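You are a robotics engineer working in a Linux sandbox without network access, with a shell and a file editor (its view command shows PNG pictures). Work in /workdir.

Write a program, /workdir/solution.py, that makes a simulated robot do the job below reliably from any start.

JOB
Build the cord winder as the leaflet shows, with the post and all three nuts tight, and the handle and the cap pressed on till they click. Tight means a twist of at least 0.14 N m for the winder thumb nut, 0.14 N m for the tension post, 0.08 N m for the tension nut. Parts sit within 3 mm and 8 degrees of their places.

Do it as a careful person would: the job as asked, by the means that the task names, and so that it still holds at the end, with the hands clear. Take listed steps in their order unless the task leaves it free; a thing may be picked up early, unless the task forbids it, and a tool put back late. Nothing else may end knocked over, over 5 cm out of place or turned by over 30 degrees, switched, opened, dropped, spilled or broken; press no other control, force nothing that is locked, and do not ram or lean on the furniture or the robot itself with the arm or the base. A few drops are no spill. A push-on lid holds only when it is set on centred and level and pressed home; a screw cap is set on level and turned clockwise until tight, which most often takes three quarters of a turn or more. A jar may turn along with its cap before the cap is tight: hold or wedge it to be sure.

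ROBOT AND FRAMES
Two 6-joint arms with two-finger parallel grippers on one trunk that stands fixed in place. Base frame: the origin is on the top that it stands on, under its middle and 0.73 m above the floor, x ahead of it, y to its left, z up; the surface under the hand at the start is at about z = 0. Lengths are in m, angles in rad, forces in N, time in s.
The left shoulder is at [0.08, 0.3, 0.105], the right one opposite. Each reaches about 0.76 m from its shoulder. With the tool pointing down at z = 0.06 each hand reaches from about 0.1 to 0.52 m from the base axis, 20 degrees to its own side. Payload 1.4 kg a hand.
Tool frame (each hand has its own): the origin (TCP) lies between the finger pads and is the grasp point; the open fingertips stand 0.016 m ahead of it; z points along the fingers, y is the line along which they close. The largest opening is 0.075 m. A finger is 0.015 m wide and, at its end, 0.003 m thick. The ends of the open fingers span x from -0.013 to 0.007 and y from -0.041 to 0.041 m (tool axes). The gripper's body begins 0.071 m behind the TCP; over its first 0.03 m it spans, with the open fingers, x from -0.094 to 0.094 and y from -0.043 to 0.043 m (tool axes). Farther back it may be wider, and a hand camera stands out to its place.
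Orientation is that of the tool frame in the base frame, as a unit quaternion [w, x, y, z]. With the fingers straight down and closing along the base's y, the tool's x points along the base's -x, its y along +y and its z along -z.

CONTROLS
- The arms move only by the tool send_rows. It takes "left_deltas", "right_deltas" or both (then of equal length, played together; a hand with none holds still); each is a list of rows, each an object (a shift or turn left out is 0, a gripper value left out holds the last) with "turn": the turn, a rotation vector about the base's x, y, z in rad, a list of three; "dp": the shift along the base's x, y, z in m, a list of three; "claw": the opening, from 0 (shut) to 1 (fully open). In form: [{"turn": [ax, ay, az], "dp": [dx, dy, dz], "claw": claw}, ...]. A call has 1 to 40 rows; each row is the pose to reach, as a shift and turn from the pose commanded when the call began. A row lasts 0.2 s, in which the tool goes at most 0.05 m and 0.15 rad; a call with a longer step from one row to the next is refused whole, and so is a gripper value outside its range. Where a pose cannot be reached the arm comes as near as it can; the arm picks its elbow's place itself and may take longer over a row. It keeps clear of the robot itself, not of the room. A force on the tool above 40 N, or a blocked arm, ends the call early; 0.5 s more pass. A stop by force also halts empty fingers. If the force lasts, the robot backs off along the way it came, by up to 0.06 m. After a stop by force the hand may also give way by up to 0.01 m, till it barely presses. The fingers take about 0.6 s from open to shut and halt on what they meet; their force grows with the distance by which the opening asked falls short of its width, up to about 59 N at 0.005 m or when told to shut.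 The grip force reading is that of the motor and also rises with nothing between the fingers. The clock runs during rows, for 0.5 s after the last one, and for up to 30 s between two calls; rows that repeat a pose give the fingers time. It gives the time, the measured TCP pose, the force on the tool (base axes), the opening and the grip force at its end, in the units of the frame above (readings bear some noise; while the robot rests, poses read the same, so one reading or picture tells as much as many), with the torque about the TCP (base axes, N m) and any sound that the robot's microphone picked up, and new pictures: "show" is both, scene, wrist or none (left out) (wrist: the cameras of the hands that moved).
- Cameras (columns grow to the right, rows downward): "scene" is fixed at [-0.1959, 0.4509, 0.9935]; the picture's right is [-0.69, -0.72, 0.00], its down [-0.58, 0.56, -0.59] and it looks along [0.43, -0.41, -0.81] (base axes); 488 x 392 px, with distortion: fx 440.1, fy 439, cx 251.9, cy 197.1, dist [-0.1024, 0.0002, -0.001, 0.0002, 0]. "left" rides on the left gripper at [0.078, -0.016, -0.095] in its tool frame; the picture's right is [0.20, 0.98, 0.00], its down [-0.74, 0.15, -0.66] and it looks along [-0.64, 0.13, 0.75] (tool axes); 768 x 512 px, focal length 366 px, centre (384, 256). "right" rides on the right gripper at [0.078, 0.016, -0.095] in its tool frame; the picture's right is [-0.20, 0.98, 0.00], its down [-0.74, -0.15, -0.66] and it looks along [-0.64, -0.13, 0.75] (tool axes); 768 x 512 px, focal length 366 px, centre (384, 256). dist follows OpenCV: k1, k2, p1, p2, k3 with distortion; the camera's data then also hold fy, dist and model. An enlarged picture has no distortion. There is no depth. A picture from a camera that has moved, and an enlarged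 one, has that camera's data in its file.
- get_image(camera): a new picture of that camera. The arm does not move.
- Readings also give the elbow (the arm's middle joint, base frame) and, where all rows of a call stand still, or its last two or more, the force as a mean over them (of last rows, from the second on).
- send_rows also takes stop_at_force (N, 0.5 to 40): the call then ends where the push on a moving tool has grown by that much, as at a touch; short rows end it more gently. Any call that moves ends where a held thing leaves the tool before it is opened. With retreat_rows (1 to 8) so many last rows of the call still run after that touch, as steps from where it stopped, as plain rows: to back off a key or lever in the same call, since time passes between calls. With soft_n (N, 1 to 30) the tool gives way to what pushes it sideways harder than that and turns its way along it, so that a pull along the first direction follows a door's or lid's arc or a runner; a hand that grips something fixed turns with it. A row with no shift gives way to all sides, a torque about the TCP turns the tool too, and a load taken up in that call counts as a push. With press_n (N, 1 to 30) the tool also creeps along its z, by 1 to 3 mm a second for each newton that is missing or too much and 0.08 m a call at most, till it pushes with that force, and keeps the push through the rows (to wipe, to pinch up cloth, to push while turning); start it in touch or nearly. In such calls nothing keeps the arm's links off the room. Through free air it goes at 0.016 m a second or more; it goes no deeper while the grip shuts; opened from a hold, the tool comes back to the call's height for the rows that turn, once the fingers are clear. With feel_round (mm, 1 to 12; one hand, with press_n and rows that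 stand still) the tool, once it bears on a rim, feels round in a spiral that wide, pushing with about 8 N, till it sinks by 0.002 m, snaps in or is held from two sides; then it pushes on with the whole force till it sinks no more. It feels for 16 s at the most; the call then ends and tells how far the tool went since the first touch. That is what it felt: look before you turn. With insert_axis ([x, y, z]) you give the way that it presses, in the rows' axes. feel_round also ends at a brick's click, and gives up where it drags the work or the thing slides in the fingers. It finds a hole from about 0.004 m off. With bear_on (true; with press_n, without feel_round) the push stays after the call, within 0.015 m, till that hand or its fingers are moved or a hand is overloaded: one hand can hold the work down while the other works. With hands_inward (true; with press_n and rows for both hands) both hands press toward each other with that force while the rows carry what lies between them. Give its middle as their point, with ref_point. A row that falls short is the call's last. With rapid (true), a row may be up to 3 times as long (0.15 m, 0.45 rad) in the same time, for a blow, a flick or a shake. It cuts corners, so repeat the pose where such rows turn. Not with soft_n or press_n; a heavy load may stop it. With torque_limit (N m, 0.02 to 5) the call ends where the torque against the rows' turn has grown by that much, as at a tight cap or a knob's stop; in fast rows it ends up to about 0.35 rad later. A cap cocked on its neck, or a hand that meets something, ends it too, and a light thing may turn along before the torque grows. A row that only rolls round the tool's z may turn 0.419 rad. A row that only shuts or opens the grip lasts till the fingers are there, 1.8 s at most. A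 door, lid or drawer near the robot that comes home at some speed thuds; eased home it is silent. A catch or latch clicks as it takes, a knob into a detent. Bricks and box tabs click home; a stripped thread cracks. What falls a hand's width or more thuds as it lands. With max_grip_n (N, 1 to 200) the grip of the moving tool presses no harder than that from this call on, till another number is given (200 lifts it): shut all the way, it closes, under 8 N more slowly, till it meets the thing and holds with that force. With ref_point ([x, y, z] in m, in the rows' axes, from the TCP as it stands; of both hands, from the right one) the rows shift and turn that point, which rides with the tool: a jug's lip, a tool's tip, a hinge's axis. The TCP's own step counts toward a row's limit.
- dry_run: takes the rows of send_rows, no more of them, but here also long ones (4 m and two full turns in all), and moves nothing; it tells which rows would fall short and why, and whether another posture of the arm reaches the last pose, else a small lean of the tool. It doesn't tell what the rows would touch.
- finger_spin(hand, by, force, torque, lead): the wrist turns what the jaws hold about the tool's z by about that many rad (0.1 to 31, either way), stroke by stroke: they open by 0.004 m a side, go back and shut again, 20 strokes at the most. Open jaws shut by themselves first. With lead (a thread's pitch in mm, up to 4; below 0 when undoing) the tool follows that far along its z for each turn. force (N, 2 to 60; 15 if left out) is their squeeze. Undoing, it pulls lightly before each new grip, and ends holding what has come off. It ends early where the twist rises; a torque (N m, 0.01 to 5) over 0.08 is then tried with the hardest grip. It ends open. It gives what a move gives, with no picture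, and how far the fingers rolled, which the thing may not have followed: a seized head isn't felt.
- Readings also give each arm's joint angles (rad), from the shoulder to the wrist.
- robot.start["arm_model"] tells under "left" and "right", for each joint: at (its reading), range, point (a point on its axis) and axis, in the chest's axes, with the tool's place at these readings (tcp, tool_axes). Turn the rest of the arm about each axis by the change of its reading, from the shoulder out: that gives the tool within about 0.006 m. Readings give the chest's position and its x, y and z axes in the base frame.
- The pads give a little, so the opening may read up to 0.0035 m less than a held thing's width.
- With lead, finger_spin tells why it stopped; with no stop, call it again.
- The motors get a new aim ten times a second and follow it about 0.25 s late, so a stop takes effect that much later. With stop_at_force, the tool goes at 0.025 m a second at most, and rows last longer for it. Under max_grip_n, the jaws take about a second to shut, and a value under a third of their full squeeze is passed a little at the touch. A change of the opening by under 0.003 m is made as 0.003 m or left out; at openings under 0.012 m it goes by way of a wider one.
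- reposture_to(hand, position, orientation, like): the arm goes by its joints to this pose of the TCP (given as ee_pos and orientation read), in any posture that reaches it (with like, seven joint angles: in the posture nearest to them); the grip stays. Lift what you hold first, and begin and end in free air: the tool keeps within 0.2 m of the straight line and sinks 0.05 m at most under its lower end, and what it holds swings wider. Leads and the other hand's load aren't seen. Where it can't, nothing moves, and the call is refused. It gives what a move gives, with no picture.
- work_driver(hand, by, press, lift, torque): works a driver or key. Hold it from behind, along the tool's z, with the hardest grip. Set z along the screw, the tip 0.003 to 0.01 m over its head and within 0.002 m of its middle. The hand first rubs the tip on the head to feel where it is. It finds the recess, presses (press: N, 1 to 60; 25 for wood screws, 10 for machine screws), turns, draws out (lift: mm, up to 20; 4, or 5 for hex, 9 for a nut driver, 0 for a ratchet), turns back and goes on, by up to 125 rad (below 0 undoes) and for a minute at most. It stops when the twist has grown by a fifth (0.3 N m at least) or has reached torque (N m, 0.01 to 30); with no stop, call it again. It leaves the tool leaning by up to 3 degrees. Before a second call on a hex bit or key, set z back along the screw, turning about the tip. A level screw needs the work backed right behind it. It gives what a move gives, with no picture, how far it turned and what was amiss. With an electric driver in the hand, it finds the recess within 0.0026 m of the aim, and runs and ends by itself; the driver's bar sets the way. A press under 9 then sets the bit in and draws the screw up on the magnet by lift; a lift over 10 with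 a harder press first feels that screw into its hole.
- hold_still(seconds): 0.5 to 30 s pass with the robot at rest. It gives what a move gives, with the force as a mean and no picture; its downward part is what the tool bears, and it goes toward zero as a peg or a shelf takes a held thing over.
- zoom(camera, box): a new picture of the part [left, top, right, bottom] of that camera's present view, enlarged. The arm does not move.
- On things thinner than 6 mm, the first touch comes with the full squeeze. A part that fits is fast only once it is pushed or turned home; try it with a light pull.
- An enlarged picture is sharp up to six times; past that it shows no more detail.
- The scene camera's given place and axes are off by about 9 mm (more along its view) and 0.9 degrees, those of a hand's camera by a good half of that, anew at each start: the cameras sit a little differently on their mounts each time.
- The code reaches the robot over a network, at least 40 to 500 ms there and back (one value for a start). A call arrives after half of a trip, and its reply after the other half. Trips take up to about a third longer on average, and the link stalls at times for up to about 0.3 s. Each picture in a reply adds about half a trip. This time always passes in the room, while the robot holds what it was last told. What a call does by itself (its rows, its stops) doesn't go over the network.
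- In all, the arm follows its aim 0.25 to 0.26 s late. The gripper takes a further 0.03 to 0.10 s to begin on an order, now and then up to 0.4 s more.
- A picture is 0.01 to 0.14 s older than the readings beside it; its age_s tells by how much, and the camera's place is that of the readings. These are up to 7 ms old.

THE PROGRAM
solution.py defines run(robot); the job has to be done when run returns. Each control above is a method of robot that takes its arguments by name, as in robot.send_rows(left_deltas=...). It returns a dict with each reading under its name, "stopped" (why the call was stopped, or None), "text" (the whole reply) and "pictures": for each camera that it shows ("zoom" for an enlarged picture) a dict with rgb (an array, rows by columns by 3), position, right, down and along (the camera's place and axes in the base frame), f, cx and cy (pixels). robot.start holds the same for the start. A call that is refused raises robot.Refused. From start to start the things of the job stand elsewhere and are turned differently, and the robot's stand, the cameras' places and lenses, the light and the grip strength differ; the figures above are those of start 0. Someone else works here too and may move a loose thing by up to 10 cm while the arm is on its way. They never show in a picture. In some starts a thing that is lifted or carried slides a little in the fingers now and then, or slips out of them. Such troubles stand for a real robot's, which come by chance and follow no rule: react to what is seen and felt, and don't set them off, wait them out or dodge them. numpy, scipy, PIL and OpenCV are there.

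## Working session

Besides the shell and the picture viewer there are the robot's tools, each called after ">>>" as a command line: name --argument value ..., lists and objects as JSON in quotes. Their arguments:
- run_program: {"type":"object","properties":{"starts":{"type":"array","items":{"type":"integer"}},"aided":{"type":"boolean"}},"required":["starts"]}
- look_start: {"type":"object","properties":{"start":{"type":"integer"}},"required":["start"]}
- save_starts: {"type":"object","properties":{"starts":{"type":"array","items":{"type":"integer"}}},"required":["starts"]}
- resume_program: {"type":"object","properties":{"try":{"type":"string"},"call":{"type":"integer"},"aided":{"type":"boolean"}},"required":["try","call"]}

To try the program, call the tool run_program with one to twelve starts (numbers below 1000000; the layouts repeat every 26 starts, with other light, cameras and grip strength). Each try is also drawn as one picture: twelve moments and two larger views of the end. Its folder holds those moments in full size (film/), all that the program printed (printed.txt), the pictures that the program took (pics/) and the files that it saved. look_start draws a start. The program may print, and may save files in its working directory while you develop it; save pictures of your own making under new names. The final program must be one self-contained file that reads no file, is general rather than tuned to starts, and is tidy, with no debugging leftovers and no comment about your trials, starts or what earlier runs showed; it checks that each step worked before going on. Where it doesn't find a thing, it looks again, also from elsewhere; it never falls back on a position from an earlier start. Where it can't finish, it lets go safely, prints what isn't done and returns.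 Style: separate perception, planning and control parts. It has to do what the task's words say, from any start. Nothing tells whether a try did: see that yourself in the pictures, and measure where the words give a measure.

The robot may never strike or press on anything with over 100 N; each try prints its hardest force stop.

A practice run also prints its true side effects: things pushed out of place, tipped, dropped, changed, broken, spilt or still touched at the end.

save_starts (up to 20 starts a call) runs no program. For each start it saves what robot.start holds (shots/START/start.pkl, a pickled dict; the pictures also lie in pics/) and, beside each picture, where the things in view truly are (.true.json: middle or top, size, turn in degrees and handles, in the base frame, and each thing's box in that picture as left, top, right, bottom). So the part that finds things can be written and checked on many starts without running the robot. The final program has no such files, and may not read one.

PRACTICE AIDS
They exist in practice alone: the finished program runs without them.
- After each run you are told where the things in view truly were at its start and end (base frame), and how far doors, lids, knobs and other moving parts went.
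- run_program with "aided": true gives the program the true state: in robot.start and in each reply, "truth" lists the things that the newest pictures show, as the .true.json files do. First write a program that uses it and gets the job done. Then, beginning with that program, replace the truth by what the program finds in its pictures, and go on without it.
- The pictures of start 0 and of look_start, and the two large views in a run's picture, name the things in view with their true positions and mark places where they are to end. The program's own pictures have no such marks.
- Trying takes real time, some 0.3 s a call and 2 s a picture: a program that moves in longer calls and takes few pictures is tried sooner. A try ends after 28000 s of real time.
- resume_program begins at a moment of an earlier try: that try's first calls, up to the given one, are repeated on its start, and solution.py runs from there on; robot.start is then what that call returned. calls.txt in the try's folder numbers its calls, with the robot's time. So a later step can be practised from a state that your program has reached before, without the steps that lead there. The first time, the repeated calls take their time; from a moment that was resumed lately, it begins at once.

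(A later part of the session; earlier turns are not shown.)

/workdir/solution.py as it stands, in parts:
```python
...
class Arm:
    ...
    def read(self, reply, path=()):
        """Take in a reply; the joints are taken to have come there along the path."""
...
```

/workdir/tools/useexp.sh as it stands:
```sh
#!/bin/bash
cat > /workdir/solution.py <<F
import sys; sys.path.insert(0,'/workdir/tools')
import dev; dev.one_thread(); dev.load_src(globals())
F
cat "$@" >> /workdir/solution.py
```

```bash
cd /workdir && cat src/h_control.py src/i_rig.py
```

```text
# ======================================================================================
# Control: the arms
# ======================================================================================

class Trouble(Exception):
    """A step did not go as planned; the job looks again and tries anew."""


class OutOfSight(Trouble):
    """No camera can be brought near a place."""


# What the numerical libraries raise where a picture shows too little to reckon with.
DEGENERATE = (ArithmeticError, IndexError, ValueError, QhullError, cv2.error)


class Arm:
    """Moves one arm by its joints, making up for their friction, and keeps what it last read."""

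    STIFFNESS = np.array([100.0, 120.0, 100.0, 10.0, 10.0, 10.0])
    ROW_SHIFT, ROW_TURN, ROWS = 0.048, 0.145, 40

    def __init__(self, robot, model):
        self.robot, self.model, self.side, self.kinematics = robot, model, model.side, model.kinematics
        self.q, self.lag, self.reply = self.kinematics.from_reply(robot.start), np.zeros(6), robot.start
        self.heard, self.squeezing, self.other = "", False, None
        self.lose_track()

    @staticmethod
    def drag(q):
        """By how much each joint trails its command; friction grows with the load on it."""
        reach = 0.264 * np.sin(q[1]) + 0.25 * np.cos(q[1] + q[2] - 0.24)
        return np.array([5, max(33 * reach - 1, 4), 9.3, 5 + 6 * abs(q[1:4].sum()), 5 + 6 * abs(q[4]), 6.3]) * 1e-3

    @property
    def gap(self):
        return self.reply[self.side + "_finger_gap"]

    @property
    def force(self):
        return np.array(self.reply[self.side + "_contact_force"])

    @property
    def hand(self):
        return self.model.hand(self.q, self.lag)

    def read(self, reply, path=()):
        """Take in a reply; the joints are taken to have come there along the path."""
        q = self.kinematics.from_reply(reply)
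        trail = np.array([self.q, *path]) if len(path) else np.array([self.q, q])
        steps = np.diff(trail, axis=0)
        share = np.abs(steps) + 1e-9
        for step in steps + (q - trail[-1]) * share / share.sum(0):
            self.lag = np.clip(self.lag - step / TrueArm.PLAY, -1, 1)
        self.q, self.reply = q, reply

    @property
    def twist(self):
        """The moment with which the hand turns what it holds clockwise, as seen from above."""
        return self.reply[self.side + "_moment"][2]

    def lose_track(self):
        """Take the readings for the command, which is no longer known exactly."""
        self.aim, self.sent, self.way, self.adrift = self.q, self.kinematics.forward(self.q), np.zeros(6), True

    def reposture(self, q):
        """Let the robot go to the joint angles by itself, which also makes its command known."""
        T = self.kinematics.forward(q)
        x, y, z, w = Rotation.from_matrix(T[:3, :3]).as_quat()
        try:
            self.read(self.robot.reposture_to(hand=self.side, position=T[:3, 3].round(4).tolist(), orientation=[w, x, y, z]))
        except self.robot.Refused as refusal:
            raise Trouble(f"a move of the {self.side} arm was refused: {refusal}") from None
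        self.aim, self.sent, self.way, self.adrift = np.array(q), T, np.zeros(6), False

    def command(self, aims, path=(), claw=None, **options):
        """Send joint commands as rows, splitting the steps that are too long and rounding them as the robot does."""
        rows, last = [], self.aim
        for aim in np.clip(aims, self.kinematics.lower + 0.004, self.kinematics.upper - 0.004):
            step = difference(self.kinematics.forward(aim), self.kinematics.forward(last))
            turn = max(np.linalg.norm(step[3:]), np.abs(aim - last).max())
            count = int(max(np.linalg.norm(step[:3]) / self.ROW_SHIFT, turn / self.ROW_TURN)) + 1
            rows, last = [*rows, *np.linspace(last, aim, count + 1)[1:]], aim
        while rows:
            steps = np.array([difference(T, self.sent) for T in self.kinematics.forward(np.array(rows[:self.ROWS]))])
            steps = np.c_[steps[:, :3].round(4), steps[:, 3:].round(3)]
            count = next((i for i, step in enumerate(steps) if np.linalg.norm(step[3:]) > 2.9), len(steps))
            deltas = [{"dp": step[:3].tolist(), "turn": step[3:].tolist()} for step in steps[:count]]
            if claw is not None:
                deltas[0]["claw"], self.squeezing = float(np.clip(claw / FULL_OPENING, 0, 1)), claw == 0
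            try:
                reply = self.robot.send_rows(**{self.side + "_deltas": deltas}, **options)
            except self.robot.Refused as refusal:
                self.adrift = True
                raise Trouble(f"a move of the {self.side} arm was refused: {refusal}") from None
            self.heard += str(reply.get("heard", ""))
            if reply["stopped"] or "out of reach" in reply["text"]:
                self.halt(reply, np.array([self.aim, *rows[:count]]))
            self.aim, self.sent, rows = rows[count - 1], nudged(self.sent, steps[count - 1]), rows[count:]
        self.read(reply, path)

    def halt(self, reply, trail):
        """Give up a move that ended early, which resets both arms' commands; leave a barred posture by the trail."""
        barred = not reply["stopped"] and not self.adrift
        for arm in (self, self.other):
            arm.read(reply)
            arm.lose_track()
        if barred:
            self.kinematics.barred = np.vstack([self.kinematics.barred, self.q])
            self.command(trail[:np.abs(trail - self.q).sum(1).argmin() or 1][:-4:-1])
        raise Trouble(f"the {self.side} arm was stopped: {reply['stopped'] or 'out of reach'}")

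    def follow(self, path, press=0.0, **options):
        """Run through readings, one a row, each joint commanded ahead by its friction and by a downward press."""
        aims, last = [], self.q
        for q in path:
            moving = np.abs(q - last) > 4e-4
            self.way, last = np.where(moving, np.sign(q - last), self.way), np.where(moving, q, last)
            lead = self.wound(q, apply(self.model.hand(q), Grasp.PAD), np.r_[-press * EZ, 0, 0, 0]) if press else 0.0
            aims.append(q + self.way * self.drag(q) + lead)
        self.command(np.array(aims), path, **options)

    def move(self, waypoints, speed=1.0, **options):
        """Run the joints straight from one waypoint to the next, slowing down at each."""
        path, last = [], self.q
        for q in waypoints:
            poses = self.kinematics.forward(np.linspace(last, q, 9))
            steps = np.array([difference(b, a) for a, b in zip(poses, poses[1:])])
            rows = 8 * max(np.linalg.norm(steps[:, :3], axis=1).max() / 0.042, np.linalg.norm(steps[:, 3:], axis=1).max() / 0.13)
            path += [last + share * (q - last) for share in eased(rows / speed)]
            last = q
        self.follow(path, **options)

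    def line(self, start, goal, pace):
        """Readings that take the true hand straight from one pose to another, by about pace metres a row."""
        step = difference(goal, start)
        rows = max(np.linalg.norm(step[:3]) / pace, np.linalg.norm(step[3:]) / 0.12)
        return self.model.solve(np.array([nudged(start, share * step) for share in eased(rows)]))

    def passable(self, path):
        """The beginning of a path, as far as it is within the arm's limits or no further beyond them than now."""
        return path[np.cumprod(self.kinematics.margin(path) > min(self.kinematics.margin(self.q) - 0.01, 0)) > 0]

    def glide(self, goal, pace=15 * MM, press=0.0):
        path = self.line(self.model.hand(self.q), goal, pace)
        if len(self.passable(path)) < len(path):
            raise Trouble(f"the {self.side} arm cannot reach that far")
        self.follow(path, press)

    def withdraw(self, lift, draw=0.0):
        """Rise straight, then draw back along the fingers, as far as the arm can. Gives the height that it lacks."""
        top = backed_off(self.hand, lift)
        legs = [self.line(self.model.hand(self.q), top, 10 * MM), self.line(top, backed_off(top, 0, draw), 15 * MM)]
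        path = self.passable(np.vstack(legs[:1 + (draw > 0)]))
        if not len(path):
            return 0.0
        self.follow(path)
        return self.model.hand(path[-1])[2, 3] - self.hand[2, 3]

    def touch_down(self, T, point, expected, most):
        """Sink slowly from the pose T till a point of the hand's frame is held up. Gives how far it got, or None."""
        for depth in np.arange(expected + 5 * MM, most + 5 * MM, 3 * MM):
            self.glide(shifted(T, -depth * EZ), 2.5 * MM)
            sunk = (apply(T, point) - apply(self.hand, point))[2]
            if sunk < depth - 3.8 * MM:
                return sunk
        return None

    def settle(self, T, point):
        """Make up for what a point of the hand's frame has fallen short of the pose T."""
        for _ in range(3):
            miss = apply(T, point) - apply(self.hand, point)
            if np.linalg.norm(miss[:2]) < 1.8 * MM and miss[2] > -1.2 * MM or miss[2] < -6 * MM:
                break
            self.glide(shifted(T, 0.3 * miss))

    def wound(self, q, point, wrench):
        """By how much the joints' commands must lead for the hand to exert a force at a point, and a moment."""
        return self.model.sensitivity(q, self.lag, point)[:, :6].T @ wrench / self.STIFFNESS

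    def exert(self, point, force=(0, 0, 0), moment=(0, 0, 0)):
        lead = self.wound(self.q, point, np.r_[force, moment])
        self.command([self.q + lead + np.clip(lead, -self.drag(self.q), self.drag(self.q))] * 2)

    def relax(self):
        self.way = np.zeros(6)
        self.command([self.q])

    def circle(self, hand, axis, start, end, press=0.0):
        """Turn the hand's pose about a vertical axis from one angle to another."""
        turns = start + (end - start) * eased(abs(end - start) / 0.135)
        self.follow(self.model.solve(hinged(twist(EZ, axis), turns) @ hand), press)

    def trim(self, point, target, tolerance, tries=6):
        """Bring a point of the hand's frame over a target, moving only the wrist, whose steps are the finest."""
        for _ in range(tries):
            now = apply(self.hand, point)
            if np.linalg.norm((target - now)[:2]) < tolerance:
                break
            step = np.zeros(6)
            step[3:5] = np.linalg.solve(self.model.sensitivity(self.q, self.lag, now)[:2, 3:5], (target - now)[:2])
            step[np.abs(step) < 0.45 * tolerance / Body.LEVERS] = 0
            self.way = np.sign(step)
            self.command([self.q + step + self.way * (self.drag(self.q) + TrueArm.PLAY * (self.way * self.lag + 1))])

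    def set_gap(self, gap):
        self.command([self.aim], claw=gap, max_grip_n=200)

    def grip(self, force):
        self.command([self.aim], claw=0.0, max_grip_n=force)

    def view(self):
        reply = self.robot.get_image(camera=self.side)
        return View(self.model, self.q, self.lag, self.gap, Picture(reply["pictures"][self.side]))

    def enlarged(self, view, point, radius):
        """An enlarged picture of what lies within a radius of a point."""
        seen = apply(inv(view.camera), point)
        size = np.array([view.picture.width, view.picture.height])
        half = np.clip(view.picture.f * radius / max(seen[2], 0.03), 43, 255) * np.array([1.5, 1])
        middle = np.clip(view.picture.project(seen), half, size - half)
        reply = self.robot.zoom(camera=self.side, box=np.r_[middle - half, middle + half].astype(int).tolist())
        return Picture(reply["pictures"]["zoom"])


def eased(rows):
    """The shares of a way at the ends of about so many rows, beginning and ending slowly."""
    count = int(np.ceil(rows + 2.2)) if rows > 0.8 else 1 + int(rows > 0.3)
    paces = np.minimum(np.minimum(np.arange(1, count + 1) * 0.45, np.arange(count, 0, -1) ** 1.5 * 0.17), 1)
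    return np.cumsum(paces) / paces.sum()


# ======================================================================================
# Control: getting about and looking
# ======================================================================================

class Rig:
    """Both arms in the room. One of them works at a time, while the other is parked."""

    NARROW = 15 * MM
    # Joint angles of the right arm, mirrored for the left one.
    PARKED, FOLDED = np.array([0, -0.45, 0.4, -0.1, 0, 0]), np.array([-0.45, 0.6, -0.3, 0, 0])
    FIRST_VIEWS = np.array([[0.3, -0.2, -0.1, -0.1, 0.6, -1.9], [0.75, -0.55, 0.45, -0.1, 0, 0],
                            [1.05, -0.4, 0.2, -0.15, -0.6, 1.9], [0.55, -0.35, 0.1, -0.15, -0.8, 1.9]])

    def __init__(self, robot):
        self.calibration = Calibration(robot.start)
        self.arms = {side: Arm(robot, model) for side, model in self.calibration.arms.items()}
        self.arms["left"].other, self.arms["right"].other = self.arms["right"], self.arms["left"]
        shoulders = [Thing(SHOULDER, upright(*arm.kinematics.origin[:2])) for arm in self.arms.values()]
        self.room = Room(TRUNK.things + shoulders)
        self.postures = {side: random_postures(arm.model) for side, arm in self.arms.items()}
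        self.working, self.hold, self.troubled, self.last_view = None, None, False, {}

    @staticmethod
    def sided(arm, q):
        return q * (1 if arm.side == "right" else np.array([-1, 1, 1, 1, -1, -1]))

    def nearest(self, point):
        return min(self.arms.values(), key=lambda arm: np.linalg.norm(arm.kinematics.origin - point))

    def room_of(self, arm):
        """The room with the other arm parked in it."""
        return Room([*self.room.things, Thing(FOLDED_ARM, upright(*arm.other.kinematics.origin[:2]))])

    def body(self, arm, gap=0.0, load=None, without=()):
        return Body(arm.model, self.room_of(arm).without(*without), max(gap, arm.gap), load)

    def use(self, arm):
        if self.working not in (None, arm):
            self.park(self.working)
        self.working = arm

    def park(self, arm):
        """Fold an arm up. If it is adrift, the robot ends that.

        In an unknown room it folds before it swings, edging on to the side to which it has been turned."""
        if not self.room.of_shape(LEAFLET):
            self.travel(arm, np.r_[arm.q[0] * (2.5 if abs(arm.q[0]) < 0.4 else 1), self.FOLDED])
        self.travel(arm, self.sided(arm, self.PARKED + [0.2 * arm.adrift, 0, 0, -0.1 * arm.adrift, 0, 0]))
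        if arm.adrift:
            arm.reposture(self.PARKED)
        self.working = None

    def travel(self, arm, q, gap=None, load=None, without=()):
        """Go to joint angles by a free route, setting the fingers to a gap on the way."""
        route = self.body(arm, gap or 0.0, load, without).route(arm.q, q)
        if route is None:
            raise Trouble(f"there is no free way for the {arm.side} arm")
        arm.move(route, claw=gap)

    def look(self, arm):
        self.last_view[arm.side] = view = arm.view()
        DEV.view(self, view)  #DEV
        return view

    def listen(self):
        for arm in self.arms.values():
            arm.heard = ""

    def clicked(self):
        """Whether something has clicked since the robot began to listen."""
        return any(word in arm.heard for arm in self.arms.values() for word in ("snap", "click"))

    def first_views(self, arm, yaw):
        """Look over the middle of the table from near the shoulder, turned by a yaw."""
        views = []
        self.use(arm)
        for q, gap in zip(self.sided(arm, self.FIRST_VIEWS + [yaw, 0, 0, 0, 0, 0]), (30 * MM, self.NARROW, FULL_OPENING, self.NARROW)):
            route = first_reachable(self.body(arm, gap), arm.q, q[None])
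            if route:
                arm.move(route, claw=gap)
                views.append(self.look(arm))
        return views

    def get_bearings(self):
        """Find the plate, the leaflet, the board and the arms' errors. Gives the leaflet's stand and the views."""
        views, stand = [], None
        for arm in self.arms.values():
            own = []
            for yaw in (0, 0.3, -0.3, 0.6):
                own += self.first_views(arm, yaw)
                arm.model.mount, support = fit_mount(own[-4:]) if own else (arm.model.mount, 0.0)
                waiting = own if support > 0.35 else []
                for _ in range(2):
                    waiting = [view for view in waiting if not sight_mark(self.calibration, view, PLATE)]
                if stand is None and own:
                    stand = find_leaflet(views + own)
                    if stand is not None:
                        self.put_leaflet(stand)
                        self.room.put(TALL_THINGS, stand)
                        self.room.put(LOW_THINGS, np.eye(4))
                if support > 0.35 and stand is not None and self.calibration.plate is not None:
                    break
            else:
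                raise Trouble(f"the {arm.side} camera does not show its fingers, the plate and the leaflet")
            self.room.put(PLATE, self.calibration.plate)
            views += own + self.calibrate(arm, PLATE, 6)
        self.calibration.anchor()
        stand = next(T for T in (find_leaflet(views[::2]), stand) if T is not None)
        self.put_leaflet(stand)
        self.room.put(PLATE, self.calibration.plate)
        self.room.put(TALL_THINGS)
        return stand, views

    def put_leaflet(self, stand):
        self.room.put(LEAFLET, stand @ LEAFLET_FACE)
        self.room.put(BEHIND_LEAFLET, stand)

    def calibrate(self, arm, mark, count):
        """Look at the plate or the board from the postures that tell most about the arm."""
        postures, views = self.postures[arm.side], []
        low, high = mark.vertices.min(0), mark.vertices.max(0)
        outline = apply(self.calibration.place(mark), lattice(*np.linspace(0.93 * low[:2], 0.93 * high[:2], 4).T, [BOARD_TOP * MM]))
        quality = sharpness(self.last_view[arm.side], postures, outline)
        worth = np.sqrt(np.minimum(quality, 1.3).mean(1)) * ((quality > 0).mean(1) > 0.7)
        choice = np.argsort(-worth * np.random.default_rng(2).uniform(0.7, 1, len(worth)))[:min(300, (worth > 0).sum())]
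        self.use(arm)
        choice = choice[self.body(arm).clearance(postures[choice]) > Body.MARGIN + 4 * MM][:80]
        for _ in range(min(count, len(choice))):
            choice = np.array(sorted(choice, key=lambda i: -worth[i] * self.calibration.gain(arm.side, postures[i], mark)))
            route = first_reachable(self.body(arm), arm.q, postures[choice])
            if route is None:
                break
            arm.move(route)
            choice = choice[np.abs(postures[choice] - route[-1]).max(1) > 0.01]
            views.append(self.look(arm))
            self.sight_marks(views[-1])
        return views

    def look_at(self, point, radius, avoid=(), axis=None):
        """Bring a camera near a point, looking from none of the directions to avoid. Gives its arm and the view."""
        def remoteness(arm):
            distance = np.linalg.norm((arm.kinematics.origin - point)[:2])
            return max(distance, 0.45) - 0.01 * (arm is self.working) + 0.001 * distance

        for arm in sorted(self.arms.values(), key=remoteness):
            body = self.body(arm, self.NARROW)
            route = first_reachable(body, arm.q, viewing_postures(body, arm.q, point, radius, avoid, axis))
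            if route:
                self.use(arm)
                arm.move(route, claw=self.NARROW)
                return arm, self.look(arm)
        raise OutOfSight("no camera can be brought near enough")

    def sight_marks(self, view):
        """Improve the calibration with what a view shows of the plate and the board."""
        for mark in (PLATE, BOARD)[:len(self.calibration.marks)]:
            sight_mark(self.calibration, view, mark, [thing for thing in self.room.things if thing.kind])
            self.room.put(mark, self.calibration.place(mark))

    def height_doubt(self, view, point):
        """How far off the view may be in the height of a point."""
        up = view.camera[2, :3]
        return 1.5 * np.sqrt(up @ self.calibration.doubt(view, point)[:3, :3] @ up) + 0.5 * MM

    def misplacement(self, view, load=()):
        """The motion that takes things on the plate from where they are to where this view shows them."""
        plate, back = self.calibration.plate, inv(view.camera)
        near = [thing for thing in (*self.room.things, *load) if thing.kind and np.linalg.norm(thing.middle - plate[:3, 3]) < 0.22]
        fit = fit_in_view(view, PLATE, plate, 9 * self.calibration.doubt(view, plate[:3, 3]), (7, 5, 3, 2, 2),
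                          others=[(thing.mesh, back @ thing.pose) for thing in near], count=1000)
        if fit.support < 0.4:
            return np.eye(4)
        self.calibration.add(view, fit, PLATE)
        return view.camera @ fit.pose @ inv(plate)
```

```bash
cd /workdir && tools/useexp.sh exp/full.py && python -c "exec(open('/workdir/solution.py').read())" && grep -n "^class \|^def \|    def " src/g_planning.py | head -70
```

```text
11:class Room:
16:    def __init__(self, things=()):
19:    def without(self, *things):
22:    def of_shape(self, *meshes):
25:    def put(self, mesh, *poses):
29:    def gaps(self, centres, radii, horizon):
41:    def gaps_of(self, spheres):
45:    def clearance(self, spheres):
49:    def fills(self, part):
57:def placed_spheres(poses, spheres):
62:def backed_off(hand, lift, draw=0.0):
67:class Body:
76:    def __init__(self, arm, room, gap, load=None):
80:    def spheres_at(self, links, hand):
84:    def gaps(self, q):
93:    def clearance(self, q):
96:    def leeways(self, q):
100:    def reaches(self, q):
103:    def approach_cost(self, hands, lift, draw=0.0, needed=0.0):
120:    def distances(self, these, those):
123:    def between(self, a, b):
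126:    def shaft(self, q):
135:    def stopovers(self, shaft, count):
144:    def route(self, start, goal, thorough=True):
150:    def connect(self, shafts, wanted, count):
155:        def is_clear(q):
160:        def is_open(a, b):
179:class Grasp:
185:    def __init__(self, kind, hand, width, cost=0.0):
189:    def lean(self):
194:    def span(self):
199:    def load(self):
203:    def key(self):
209:    def centred(cls, hand):
215:    def closed(self, hand=None):
220:def closing_directions(part, waist, awkward):
234:def grasps_of(part, ground=0.0, awkward=False):
261:def room_below(part, grasp, gap, ground):
268:class Taking:
273:    def __init__(self, arm, grasp, gap, cost, press=0.0):
277:def takings_of(arm, room, part, grasps, leeway=0.0):
299:def shove_along(arm, room, part, ground, way, on_top):
321:class Goal:
324:    def __init__(self, poses, costs, lift):
327:    def best(self, arm, room, grasp, needed=0.0):
342:def strains_at(arms, spots):
347:def ways_to_ease(room, arms, part):
359:def free_spots(room, ground, arms, part, count=8):
376:class Layover:
381:    def __init__(self, part, spots, shaky=False):
388:    def is_shaky(self, rest):
392:    def settled(kind, T):
398:    def look_ahead(self, rooms, goal_for):
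415:    def goal_for(self, grasp):
433:def plan_transfer(rooms, takings, goal_for):
448:def plan_fetching(rooms, part, takings, goal_for, spots):
462:def random_postures(arm, count=28000):
470:def sharpness(view, q, points):
482:def viewing_postures(body, start, point, radius, avoid=(), axis=None):
507:def screwing_arcs(body, hand, axis, needed):
516:def arc_nearest(arcs, least=40 * DEG):
521:def first_reachable(body, start, postures):
```

>>> run_program --starts '[74,140]' --aided true

```text
start 74: the program ran to its end; ended at 4449 s after 1900 calls; force stops 0; side effects: none; picture: runs/029_start74/film.png
truly, at the start (base frame, m): crank wheel middle [0.093, 0.092, 0.031], turned -167.0 degrees; idler gear middle [0.242, 0.055, 0.01], turned -134.0 degrees; reel pinion middle [0.269, 0.17, 0.035], turned 38.0 degrees; drive flange middle [0.491, -0.197, 0.006], turned -41.0 degrees; reel core middle [0.243, -0.285, 0.022], turned -78.0 degrees; top flange middle [0.242, -0.403, 0.006], turned 146.0 degrees; tension disc middle [0.497, -0.32, 0.02], turned -46.0 degrees; tension disc middle [0.542, -0.367, 0.023], turned -46.0 degrees; tension spring middle [0.453, -0.438, 0.007], turned -28.0 degrees; cord guide middle [0.668, -0.33, 0.041], turned -46.0 degrees; winder thumb nut middle [0.538, -0.534, 0.007], turned 7.0 degrees; winder thumb nut middle [0.443, -0.287, 0.012], turned -136.0 degrees; tension post middle [0.288, -0.138, 0.023], turned 22.0 degrees; tension nut middle [0.638, -0.489, 0.007], turned 7.0 degrees; winder parts board middle [0.563, -0.329, 0.013], turned -46.0 degrees; cord winder leaflet middle [0.548, 0.022, 0.133], turned -42.0 degrees
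truly, at the end (base frame, m): crank wheel middle [0.278, -0.097, 0.047], turned -33.0 degrees; idler gear middle [0.329, -0.145, 0.026], turned 21.0 degrees; drive flange middle [0.358, -0.174, 0.036], turned -54.0 degrees; reel core middle [0.357, -0.175, 0.058], turned -134.0 degrees; top flange middle [0.357, -0.174, 0.08], turned 159.0 degrees; tension disc middle [0.497, -0.32, 0.02], turned -46.0 degrees; tension disc middle [0.542, -0.367, 0.023], turned -46.0 degrees; cord guide middle [0.668, -0.33, 0.041], turned -46.0 degrees; winder thumb nut middle [0.286, -0.103, 0.062], turned 98.0 degrees; crank handle middle [0.245, -0.075, 0.072], turned 178.0 degrees; winder thumb nut middle [0.358, -0.174, 0.094], turned -165.0 degrees; tension post middle [0.402, -0.218, 0.041], turned -109.0 degrees; tension nut middle [0.638, -0.489, 0.007], turned 7.0 degrees
Traceback (most recent call last):
  File "/workdir/src/h_control.py", line 94, in command
    reply = self.robot.send_rows(**{self.side + "_deltas": deltas}, **options)
  File "/workdir/tools/dev.py", line 20, in call
    if s._n>1900 or time.time()-s._t>8000: raise RuntimeError("dev cap")
                                           ^^^^^^^^^^^^^^^^^^^^^^^^^^^^^
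RuntimeError: dev cap
cpu 845 mem 246

start 140: the program ran to its end; ended at 2066 s after 1121 calls; force stops 0; side effects: none; picture: runs/029_start140/film.png
truly, at the start (base frame, m): crank wheel middle [0.086, 0.109, 0.031], turned -11.0 degrees; idler gear middle [0.355, 0.036, 0.01], turned 64.0 degrees; drive flange middle [0.744, -0.226, 0.006], turned -50.0 degrees; reel core middle [0.484, -0.113, 0.022], turned 43.0 degrees; top flange middle [0.255, -0.189, 0.006], turned -12.0 degrees; tension disc middle [0.494, -0.276, 0.02], turned -45.0 degrees; tension disc middle [0.54, -0.322, 0.023], turned -45.0 degrees; tension spring middle [0.682, -0.209, 0.007], turned 5.0 degrees; cord guide middle [0.666, -0.284, 0.041], turned -45.0 degrees; winder thumb nut middle [0.383, -0.356, 0.007], turned -70.0 degrees; crank handle middle [0.175, -0.118, 0.009], turned 38.0 degrees; winder thumb nut middle [0.436, -0.091, 0.007], turned -124.0 degrees; tension post middle [0.451, -0.396, 0.009], turned -126.0 degrees; tension nut middle [0.509, -0.16, 0.007], turned -85.0 degrees; winder parts board middle [0.56, -0.285, 0.013], turned -45.0 degrees; cord winder leaflet middle [0.552, 0.069, 0.133], turned -48.0 degrees
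truly, at the end (base frame, m): crank wheel middle [0.279, -0.025, 0.047], turned -43.0 degrees; idler gear middle [0.329, -0.075, 0.026], turned 53.0 degrees; reel pinion middle [0.358, -0.103, 0.051], turned -16.0 degrees; drive flange middle [0.358, -0.104, 0.036], turned -16.0 degrees; reel core middle [0.358, -0.103, 0.058], turned 57.0 degrees; top flange middle [0.357, -0.103, 0.08], turned -29.0 degrees; tension disc middle [0.402, -0.147, 0.049], turned -16.0 degrees; tension disc middle [0.401, -0.147, 0.054], turned 136.0 degrees; tension spring middle [0.402, -0.147, 0.059], turned 126.0 degrees; cord guide middle [0.433, -0.178, 0.031], turned -45.0 degrees; winder thumb nut middle [0.358, -0.103, 0.094], turned -34.0 degrees; idler cap middle [0.329, -0.075, 0.042], turned 110.0 degrees; winder thumb nut middle [0.286, -0.032, 0.062], turned 131.0 degrees; tension post middle [0.402, -0.147, 0.041], turned -81.0 degrees; tension nut middle [0.402, -0.147, 0.073], turned 145.0 degrees; winder parts board middle [0.559, -0.284, 0.013], turned -45.0 degrees
The cord winder is built.
cpu 147 mem 243
```

```bash
cd /workdir && grep -n -E "PRINT|STEP|== " runs/029_start74/log.txt | cut -c1-200 | head -60; wc runs/029_start74/log.txt
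```

```text
170: 176 STEP reel pinion t 417 cpu 66
203: 233 STEP idler gear t 511 cpu 72
220: 266 STEP crank wheel t 562 cpu 74
237: 301 STEP crank handle t 615 cpu 77
273: 371 STEP idler cap t 723 cpu 87
295: 419 STEP thumb nut on the crank wheel t 798 cpu 91
324: 522 STEP drive flange t 1046 cpu 94
345: 562 STEP reel core t 1106 cpu 103
362: 595 STEP top flange t 1152 cpu 107
381: 635 STEP thumb nut on the reel t 1205 cpu 108
426: 754 STEP tension post t 1465 cpu 114
454: 775 PRINT Trying again, as the tension post is not where it was
516: 937 STEP lower tension disc t 1816 cpu 140
643:1025 PRINT Trying again, as the tension disc cannot be taken as it lies
776:1115 PRINT Trying again, as the tension disc cannot be taken as it lies
902:1208 PRINT Trying again, as the tension disc cannot be taken as it lies
1026:1300 PRINT Trying again, as the tension disc cannot be taken as it lies
1328:1506 PRINT Trying again, as the tension disc cannot be taken as it lies
1456:1595 PRINT Trying again, as the tension disc cannot be taken as it lies
1576:1685 PRINT Trying again, as the tension disc cannot be taken as it lies
1702:1774 PRINT Trying again, as the tension disc cannot be taken as it lies
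1827:1870 PRINT Trying again, as the tension disc cannot be taken as it lies
1892:    if count < (6 if near is None else 0) or count % 3 == 2 or not self.solve_riddle(wanted, visited):
  1912  21967 118443 runs/029_start74/log.txt
```

```bash
cd /workdir && sed -n 60,340p src/g_planning.py
```

```text
def backed_off(hand, lift, draw=0.0):
    """A hand's pose raised by lift and drawn back along its fingers."""
    return shifted(hand, lift * EZ - draw * hand[..., :3, 2])


class Body:
    """One arm in the room, with its fingers at some gap and perhaps a load, given as spheres in the hand's frame."""

    LEVERS = np.array([0.45, 0.45, 0.4, 0.25, 0.2, 0.14])
    FOLDS = np.array([[-0.2, 0.12, -0.12, 0.0], [-0.62, 0.42, -0.1, 0.0]])
    MARGIN, JOINT_MARGIN = 16 * MM, 0.04
    # The leeways that a route keeps, the most careful first, and how they have to grow with the distance from its ends.
    LEEWAYS, GROWTH = np.array([[16, 90, 10], [16, 16, 10], [4, 4, 2]]) * MM, np.array([0.15, 0.6, 0.15])

    def __init__(self, arm, room, gap, load=None):
        self.arm, self.room = arm, room
        self.spheres = hand_spheres(gap) if load is None else np.vstack([hand_spheres(gap), load])

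    def spheres_at(self, links, hand):
        spheres = [placed_spheres(links[..., i, :, :], group) for i, group in ARM_SPHERES.items()]
        return np.concatenate([*spheres, placed_spheres(hand, self.spheres)], -2)

    def gaps(self, q):
        """The gap to things and the height over the table. The robot also keeps the arm, as read, off its trunk."""
        spheres, kinematics = self.spheres_at(self.arm.links(q), self.arm.hand(q)), self.arm.kinematics
        gaps = self.room.gaps_of(spheres)
        if np.any(np.abs(q[..., 0]) > 1.1):
            read = self.spheres_at(kinematics.links(q), kinematics.forward(q))
            gaps = np.minimum(gaps, np.where((off := TRUNK.gaps_of(read)) < Room.HORIZON, off - 7 * MM, off))
        return gaps, (spheres[..., 2] - spheres[..., 3]).min(-1)

    def clearance(self, q):
        return np.minimum(*self.gaps(q))

    def leeways(self, q):
        """The gap to things, the height over the table and the distance from the arm's own limits."""
        return np.stack([*self.gaps(q), self.arm.kinematics.margin(q) / 4], -1)

    def reaches(self, q):
        return self.arm.kinematics.margin(q) > self.JOINT_MARGIN

    def approach_cost(self, hands, lift, draw=0.0, needed=0.0):
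        """What it costs to come to each of the hand's poses, along the fingers by draw and then down by lift.

        It is infinite where it cannot be done."""
        way = [backed_off(hands, height) for height in (0, *np.arange(6 * MM, lift, 12 * MM), lift)]
        way += [backed_off(hands, lift, share * draw) for share in (0.5, 1) if draw]
        q = self.arm.solve(np.stack(way, 1))
        margins = self.arm.kinematics.margin(q).min(1)
        costs, able = np.full(len(hands), np.inf), margins > self.JOINT_MARGIN
        if able.any():
            able[able] = self.clearance(q[able, 0]) > needed
        if able.any():
            gaps = self.clearance(q[able, 1:]).min(1)
            tight = np.maximum(1 - gaps / (7 * MM), 0)
            costs[able] = np.where(gaps > needed, 0.1 / margins[able] + 4 * tight ** 2, np.inf)
        return costs

    def distances(self, these, those):
        return np.linalg.norm((these[:, None] - those) * self.LEVERS, axis=-1)

    def between(self, a, b):
        return np.linspace(a, b, int(np.linalg.norm((b - a) * self.LEVERS) / (12 * MM)) + 3)[1:-1]

    def shaft(self, q):
        """A posture and those straight above it, as far as the hand can rise without coming nearer to anything."""
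        shaft, least = [q], min(self.clearance(q) - 1.5 * MM, self.MARGIN)
        for top in self.arm.solve(np.array([shifted(self.arm.hand(q), lift * MM * EZ) for lift in (25, 50, 75, 110)])):
            if not self.reaches(top) or self.clearance(np.vstack([self.between(q, top), top])).min() < least:
                break
            shaft.append(top)
        return np.array(shaft)

    def stopovers(self, shaft, count):
        """Postures by which to leave a shaft: with the shoulder raised, with the arm folded, and some by chance."""
        top = shaft[-1]
        reach = max(np.linalg.norm((self.arm.hand(top)[:3, 3] - self.arm.kinematics.origin)[:2]), 0.2)
        raised = [top - np.eye(6)[1] * lift * MM / reach for lift in (45, 100, 170)]
        folded = [top + share * np.r_[0, fold - top[1:5], 0] for fold, share in zip(self.FOLDS[[0, 0, 1]], (0.45, 1, 1))]
        chance = np.random.default_rng(0).normal(0, [0.25, 0.2, 0.2, 0.3, 0.3, 0.7], (count, 6))
        return np.vstack([raised, folded, folded[-1] * (np.arange(6) < 5), np.resize([top, *raised, *folded], chance.shape) + chance])

    def route(self, start, goal, thorough=True):
        """Joint angles to pass through, the goal included, or None."""
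        shafts = [self.shaft(q) for q in (start, goal)]
        stages = [(self.LEEWAYS[0], 0)] + [(leeways, 14) for leeways in self.LEEWAYS if thorough]
        return next(filter(None, (self.connect(shafts, *stage) for stage in stages)), None)

    def connect(self, shafts, wanted, count):
        """The shortest route between the feet of two shafts that keeps the wanted leeways, or None."""
        ends, goal = np.vstack(shafts), len(shafts[0])
        floors = self.leeways(ends) - 1.5 * MM

        def is_clear(q):
            needed = (floors + self.distances(q, ends)[..., None] * self.GROWTH).min(1)
            return (self.leeways(q) >= np.minimum(needed, wanted)).all(1)

        @functools.cache
        def is_open(a, b):
            q = self.between(nodes[a], nodes[b])
            in_shaft = a == 0 and b < goal or b == goal and goal < a < len(ends)
            return in_shaft or all(is_clear(batch).all() for batch in (q[::4], q))

        nodes = np.vstack([self.stopovers(shaft, count) for shaft in shafts])
        nodes = np.vstack([ends, nodes[is_clear(nodes)]])
        lengths = self.distances(nodes, nodes) + 30 * MM
        while (onward := dijkstra(lengths, indices=goal, return_predecessors=True)[1])[0] >= 0:
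            path = [0]
            while path[-1] != goal:
                path.append(onward[path[-1]])
            closed = next((leg for leg in zip(path, path[1:]) if not is_open(*leg)), None)
            if closed is None:
                return list(nodes[path[1:]])
            lengths[closed] = lengths[closed[::-1]] = np.inf
        return None


class Grasp:
    """A pose of the hand in a part's frame, and the width of the part between the fingers."""

    PAD, THIN = np.array([0, 0, 10 * MM]), 6 * MM
    ROOM_TO_TAKE, ROOM_TO_LEAVE, OVER_GROUND = (13 * MM, 7 * MM), 6 * MM, 1.5 * MM

    def __init__(self, kind, hand, width, cost=0.0):
        self.kind, self.hand, self.width, self.cost = kind, hand, width, cost

    @property
    def lean(self):
        """The angle between the fingers and the part's downward axis."""
        return np.pi - tilt_of(self.hand)

    @property
    def span(self):
        """The gap that open fingers need; more than the width where they stand askew to the part."""
        return self.width + 22 * MM * (abs(self.hand[2, 1]) > 0.2)

    @property
    def load(self):
        return placed_spheres(inv(self.hand), self.kind.skin)

    @property
    def key(self):
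        """The same for grasps that differ only by a turn that the part allows."""
        rows = self.hand[:3] if self.kind.sides else self.hand[2]
        return (self.width, *np.round(rows * [15, 15, 15, 300]).ravel())

    @classmethod
    def centred(cls, hand):
        """The hand's pose once the fingers have brought the part's axis midway between them."""
        pad = apply(hand, cls.PAD)
        hand = turned(hand, swing_between(hand[:3, 1], hand[:3, 1] * [1, 1, 0]), pad)
        return shifted(hand, -(pad @ hand[:3, 1]) * hand[:3, 1])

    def closed(self, hand=None):
        """The grasp once the fingers have closed from this or another pose."""
        return Grasp(self.kind, self.centred(self.hand if hand is None else hand), self.width, self.cost)


def closing_directions(part, waist, awkward):
    R = part.pose[:3, :3]
    if part.kind.sides:
        directions = [R @ heading(angle * DEG) for angle in part.kind.sides[waist]]
        return [d for d in directions if abs(d[2]) < 0.5]
    level = np.cross(R[:, 2], EZ)
    if np.linalg.norm(level) > 0.55:
        rolls = [0, 18, -18, 30, -30, 42, -42][:7 if part.kind.waists[waist, 0] < Grasp.THIN / 2 else 3]
        variants = lattice([0, 30, -30], rolls) * DEG if awkward else [(0, 0)]
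        return [rot(skew * EZ) @ rot(roll * R[:, 2]) @ unit(sign * level) for sign in (1, -1) for skew, roll in variants]
    directions = [unit(np.cross(R[:, 2], heading(angle))) for angle in full_circle(24)]
    return [d for d in directions if abs(d[2]) < 0.3]


def grasps_of(part, ground=0.0, awkward=False):
    """The ways in which the fingers fit round a part over a ground; awkward ones turn it or hold it off centre."""
    kind, T, grasps = part.kind, part.pose, []
    back, rise = inv(T), T[2, 2]
    asides = np.array([0, 3, -4, 5.5] if awkward and abs(rise) > 0.8 else [0]) * MM
    for waist, (radius, low, high) in enumerate(kind.waists):
        if 2 * radius < Grasp.THIN and not awkward:
            continue
        heights = [low + 6 * MM] if rise > 0.8 else [high - 6 * MM] if rise < -0.8 else np.linspace(low + 5 * MM, high - 3 * MM, 3)
        if kind.reversible and abs(rise) < 0.8:
            heights = [*heights[::2], *(kind.height - heights[::2])]
        for closing in closing_directions(part, waist, awkward):
            down = -T[:3, 2] * np.sign(rise) if abs(rise) > 0.8 else unit(closing * closing[2] - EZ)
            for lean in LEANS:
                along = rot(closing * lean) @ down
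                R = np.c_[np.cross(closing, along), closing, along]
                for height, aside in itertools.product(heights, asides):
                    hand = back @ pose(apply(T, height * EZ) - R @ (Grasp.PAD + aside * EX), R)
                    if rise > 0.6:
                        hand = shifted(hand, max(low - apply(hand, FINGER_TIP)[:, 2].min(), 0) * EZ)
                    lowest = apply(T @ hand, FINGER_TIP)[:, 2].min() - abs(closing[2]) * (radius + 8 * MM)
                    hand = shifted(hand, max(ground + Grasp.OVER_GROUND - lowest, 0) * back[:3, 2])
                    cost = 2.0 * waist + (lean / (50 * DEG)) ** 2 + 6 * abs(closing[2]) + 4 * abs(hand[2, 1])
                    grasps.append(Grasp(kind, hand, 2 * radius, cost + (aside / (3 * MM)) ** 2))
    return grasps


def room_below(part, grasp, gap, ground):
    """How far open fingers could sink from a grasp before they meet the ground or a ledge of the part."""
    tips = apply(part.pose @ grasp.hand, np.vstack([FINGER_TIP + sign * (gap / 2 + 1.5 * MM) * EY for sign in (1, -1)]))
    depths = [depth for depth in np.arange(0, 6, 0.5) * MM if part.mesh.distance(apply(inv(part.pose), tips - depth * EZ)).min() < 0]
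    return min([tips[:, 2].min() - ground, *depths])


class Taking:
    """A grasp that an arm can come down on, with the gap to which it opens and the force with which it presses down."""

    LIFT, DRAW = 15 * MM, 23 * MM

    def __init__(self, arm, grasp, gap, cost, press=0.0):
        self.arm, self.grasp, self.gap, self.cost, self.press = arm, grasp, gap, cost, press


def takings_of(arm, room, part, grasps, leeway=0.0):
    """The grasps that the arm can make even if it is off to any side by a leeway, the cheapest first."""
    found, others = [], room.without(part)
    offsets = np.array([pose(leeway * heading(angle)) for angle in full_circle(6)])
    for span in {grasp.span for grasp in grasps}:
        waiting = [grasp for grasp in grasps if grasp.span == span]
        for extra, spare in enumerate(Grasp.ROOM_TO_TAKE):
            if not waiting:
                break
            gap = min(span + spare, FULL_OPENING)
            hands = part.pose @ np.array([grasp.hand for grasp in waiting])
            costs = Body(arm, others, gap).approach_cost(hands, Taking.LIFT, Taking.DRAW)
            for i in np.flatnonzero(costs < np.inf):
                if (part.mesh.distance(apply(waiting[i].hand, hand_spheres(gap)[:, :3])).min() < 1.5 * MM
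                        or others.clearance(placed_spheres(hands[i], hand_spheres(waiting[i].width))) < -MM
                        or leeway and others.gaps_of(placed_spheres(offsets @ hands[i], hand_spheres(gap))).min() < 0):
                    costs[i] = np.inf
            found += [Taking(arm, g, gap, g.cost + cost + 1.5 * extra) for g, cost in zip(waiting, costs) if cost < np.inf]
            waiting = [g for g, cost in zip(waiting, costs) if cost > 2]
    return sorted(found, key=lambda taking: taking.cost)


def shove_along(arm, room, part, ground, way, on_top):
    """The Taking behind or on top of a part from which the shut fingers can slide it along a way, or None."""
    leans, rolls = lattice([0, 14, 26, 34, 38, 42, 46, 50, 53, 56, 59], np.arange(-105, 106, 15)).T * DEG
    hands = upright(0, 0, 0, azimuth(part.middle - arm.kinematics.origin)) @ hinged(twist(EY), -leans) @ hinged(twist(EZ), rolls)
    hands = hands @ pose(rotation=Kinematics.TOOL[:3, :3])
    spheres, forward = hand_spheres(0.0), unit(way)
    tips = placed_spheres(hands, spheres[spheres[:, 2] > 14 * MM])
    hands[:, :3, 3] = [*part.middle[:2], ground + Grasp.OVER_GROUND] - np.c_[tips[..., :2].mean(1), (tips[..., 2] - tips[..., 3]).min(1)]
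    gap, step = (MM, MM * EZ) if on_top else (4 * MM, -2 * MM * forward)
    stuck = np.arange(len(hands))
    while len(stuck := stuck[Room([part]).gaps_of(placed_spheres(hands[stuck], spheres)) < gap]):
        hands[stuck, :3, 3] += step
    body = Body(arm, room.without(part), 0.0)
    costs = (body if on_top else Body(arm, room, 0.0)).approach_cost(hands, Taking.LIFT, Taking.DRAW)
    costs += 3 * leans + 1 - np.abs(hands[:, :3, 1] @ forward)
    for i in np.argsort(costs)[:np.isfinite(costs).sum()]:
        q = arm.solve(np.array([shifted(hands[i], share * way) for share in np.linspace(0, 1.1, 12)]))
        if body.reaches(q).all() and body.clearance(q).min() > -0.5 * MM:
            return Taking(arm, Grasp(part.kind, inv(part.pose) @ hands[i], 0.0), 0.0, costs[i], 4.0 * on_top)
    return None


class Goal:
    """Poses in which a part may be left, each with a cost, and the lift from which it has to come down on them."""

    def __init__(self, poses, costs, lift):
        self.poses, self.costs, self.lift = poses, np.broadcast_to(costs, len(poses)), lift

    def best(self, arm, room, grasp, needed=0.0):
        """The cost and the pose of the best way to leave a part so held, with a gap that is needed to other things."""
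        hands = self.poses @ grasp.hand
        leans = np.pi - tilt_of(hands)
        costs = np.where(leans < 65 * DEG, self.costs + 2 * (leans / (50 * DEG)) ** 2, np.inf)
        body, least, best = Body(arm, room, grasp.width + Grasp.ROOM_TO_LEAVE), np.inf, None
        for batch in np.array_split(np.argsort(costs), len(costs) // 60 + 1):
            batch = batch[costs[batch] < least]
            if len(batch):
                totals = costs[batch] + body.approach_cost(hands[batch], self.lift, needed=needed)
                if totals.min() < least:
                    least, best = totals.min(), self.poses[batch[totals.argmin()]]
        return least, best
```

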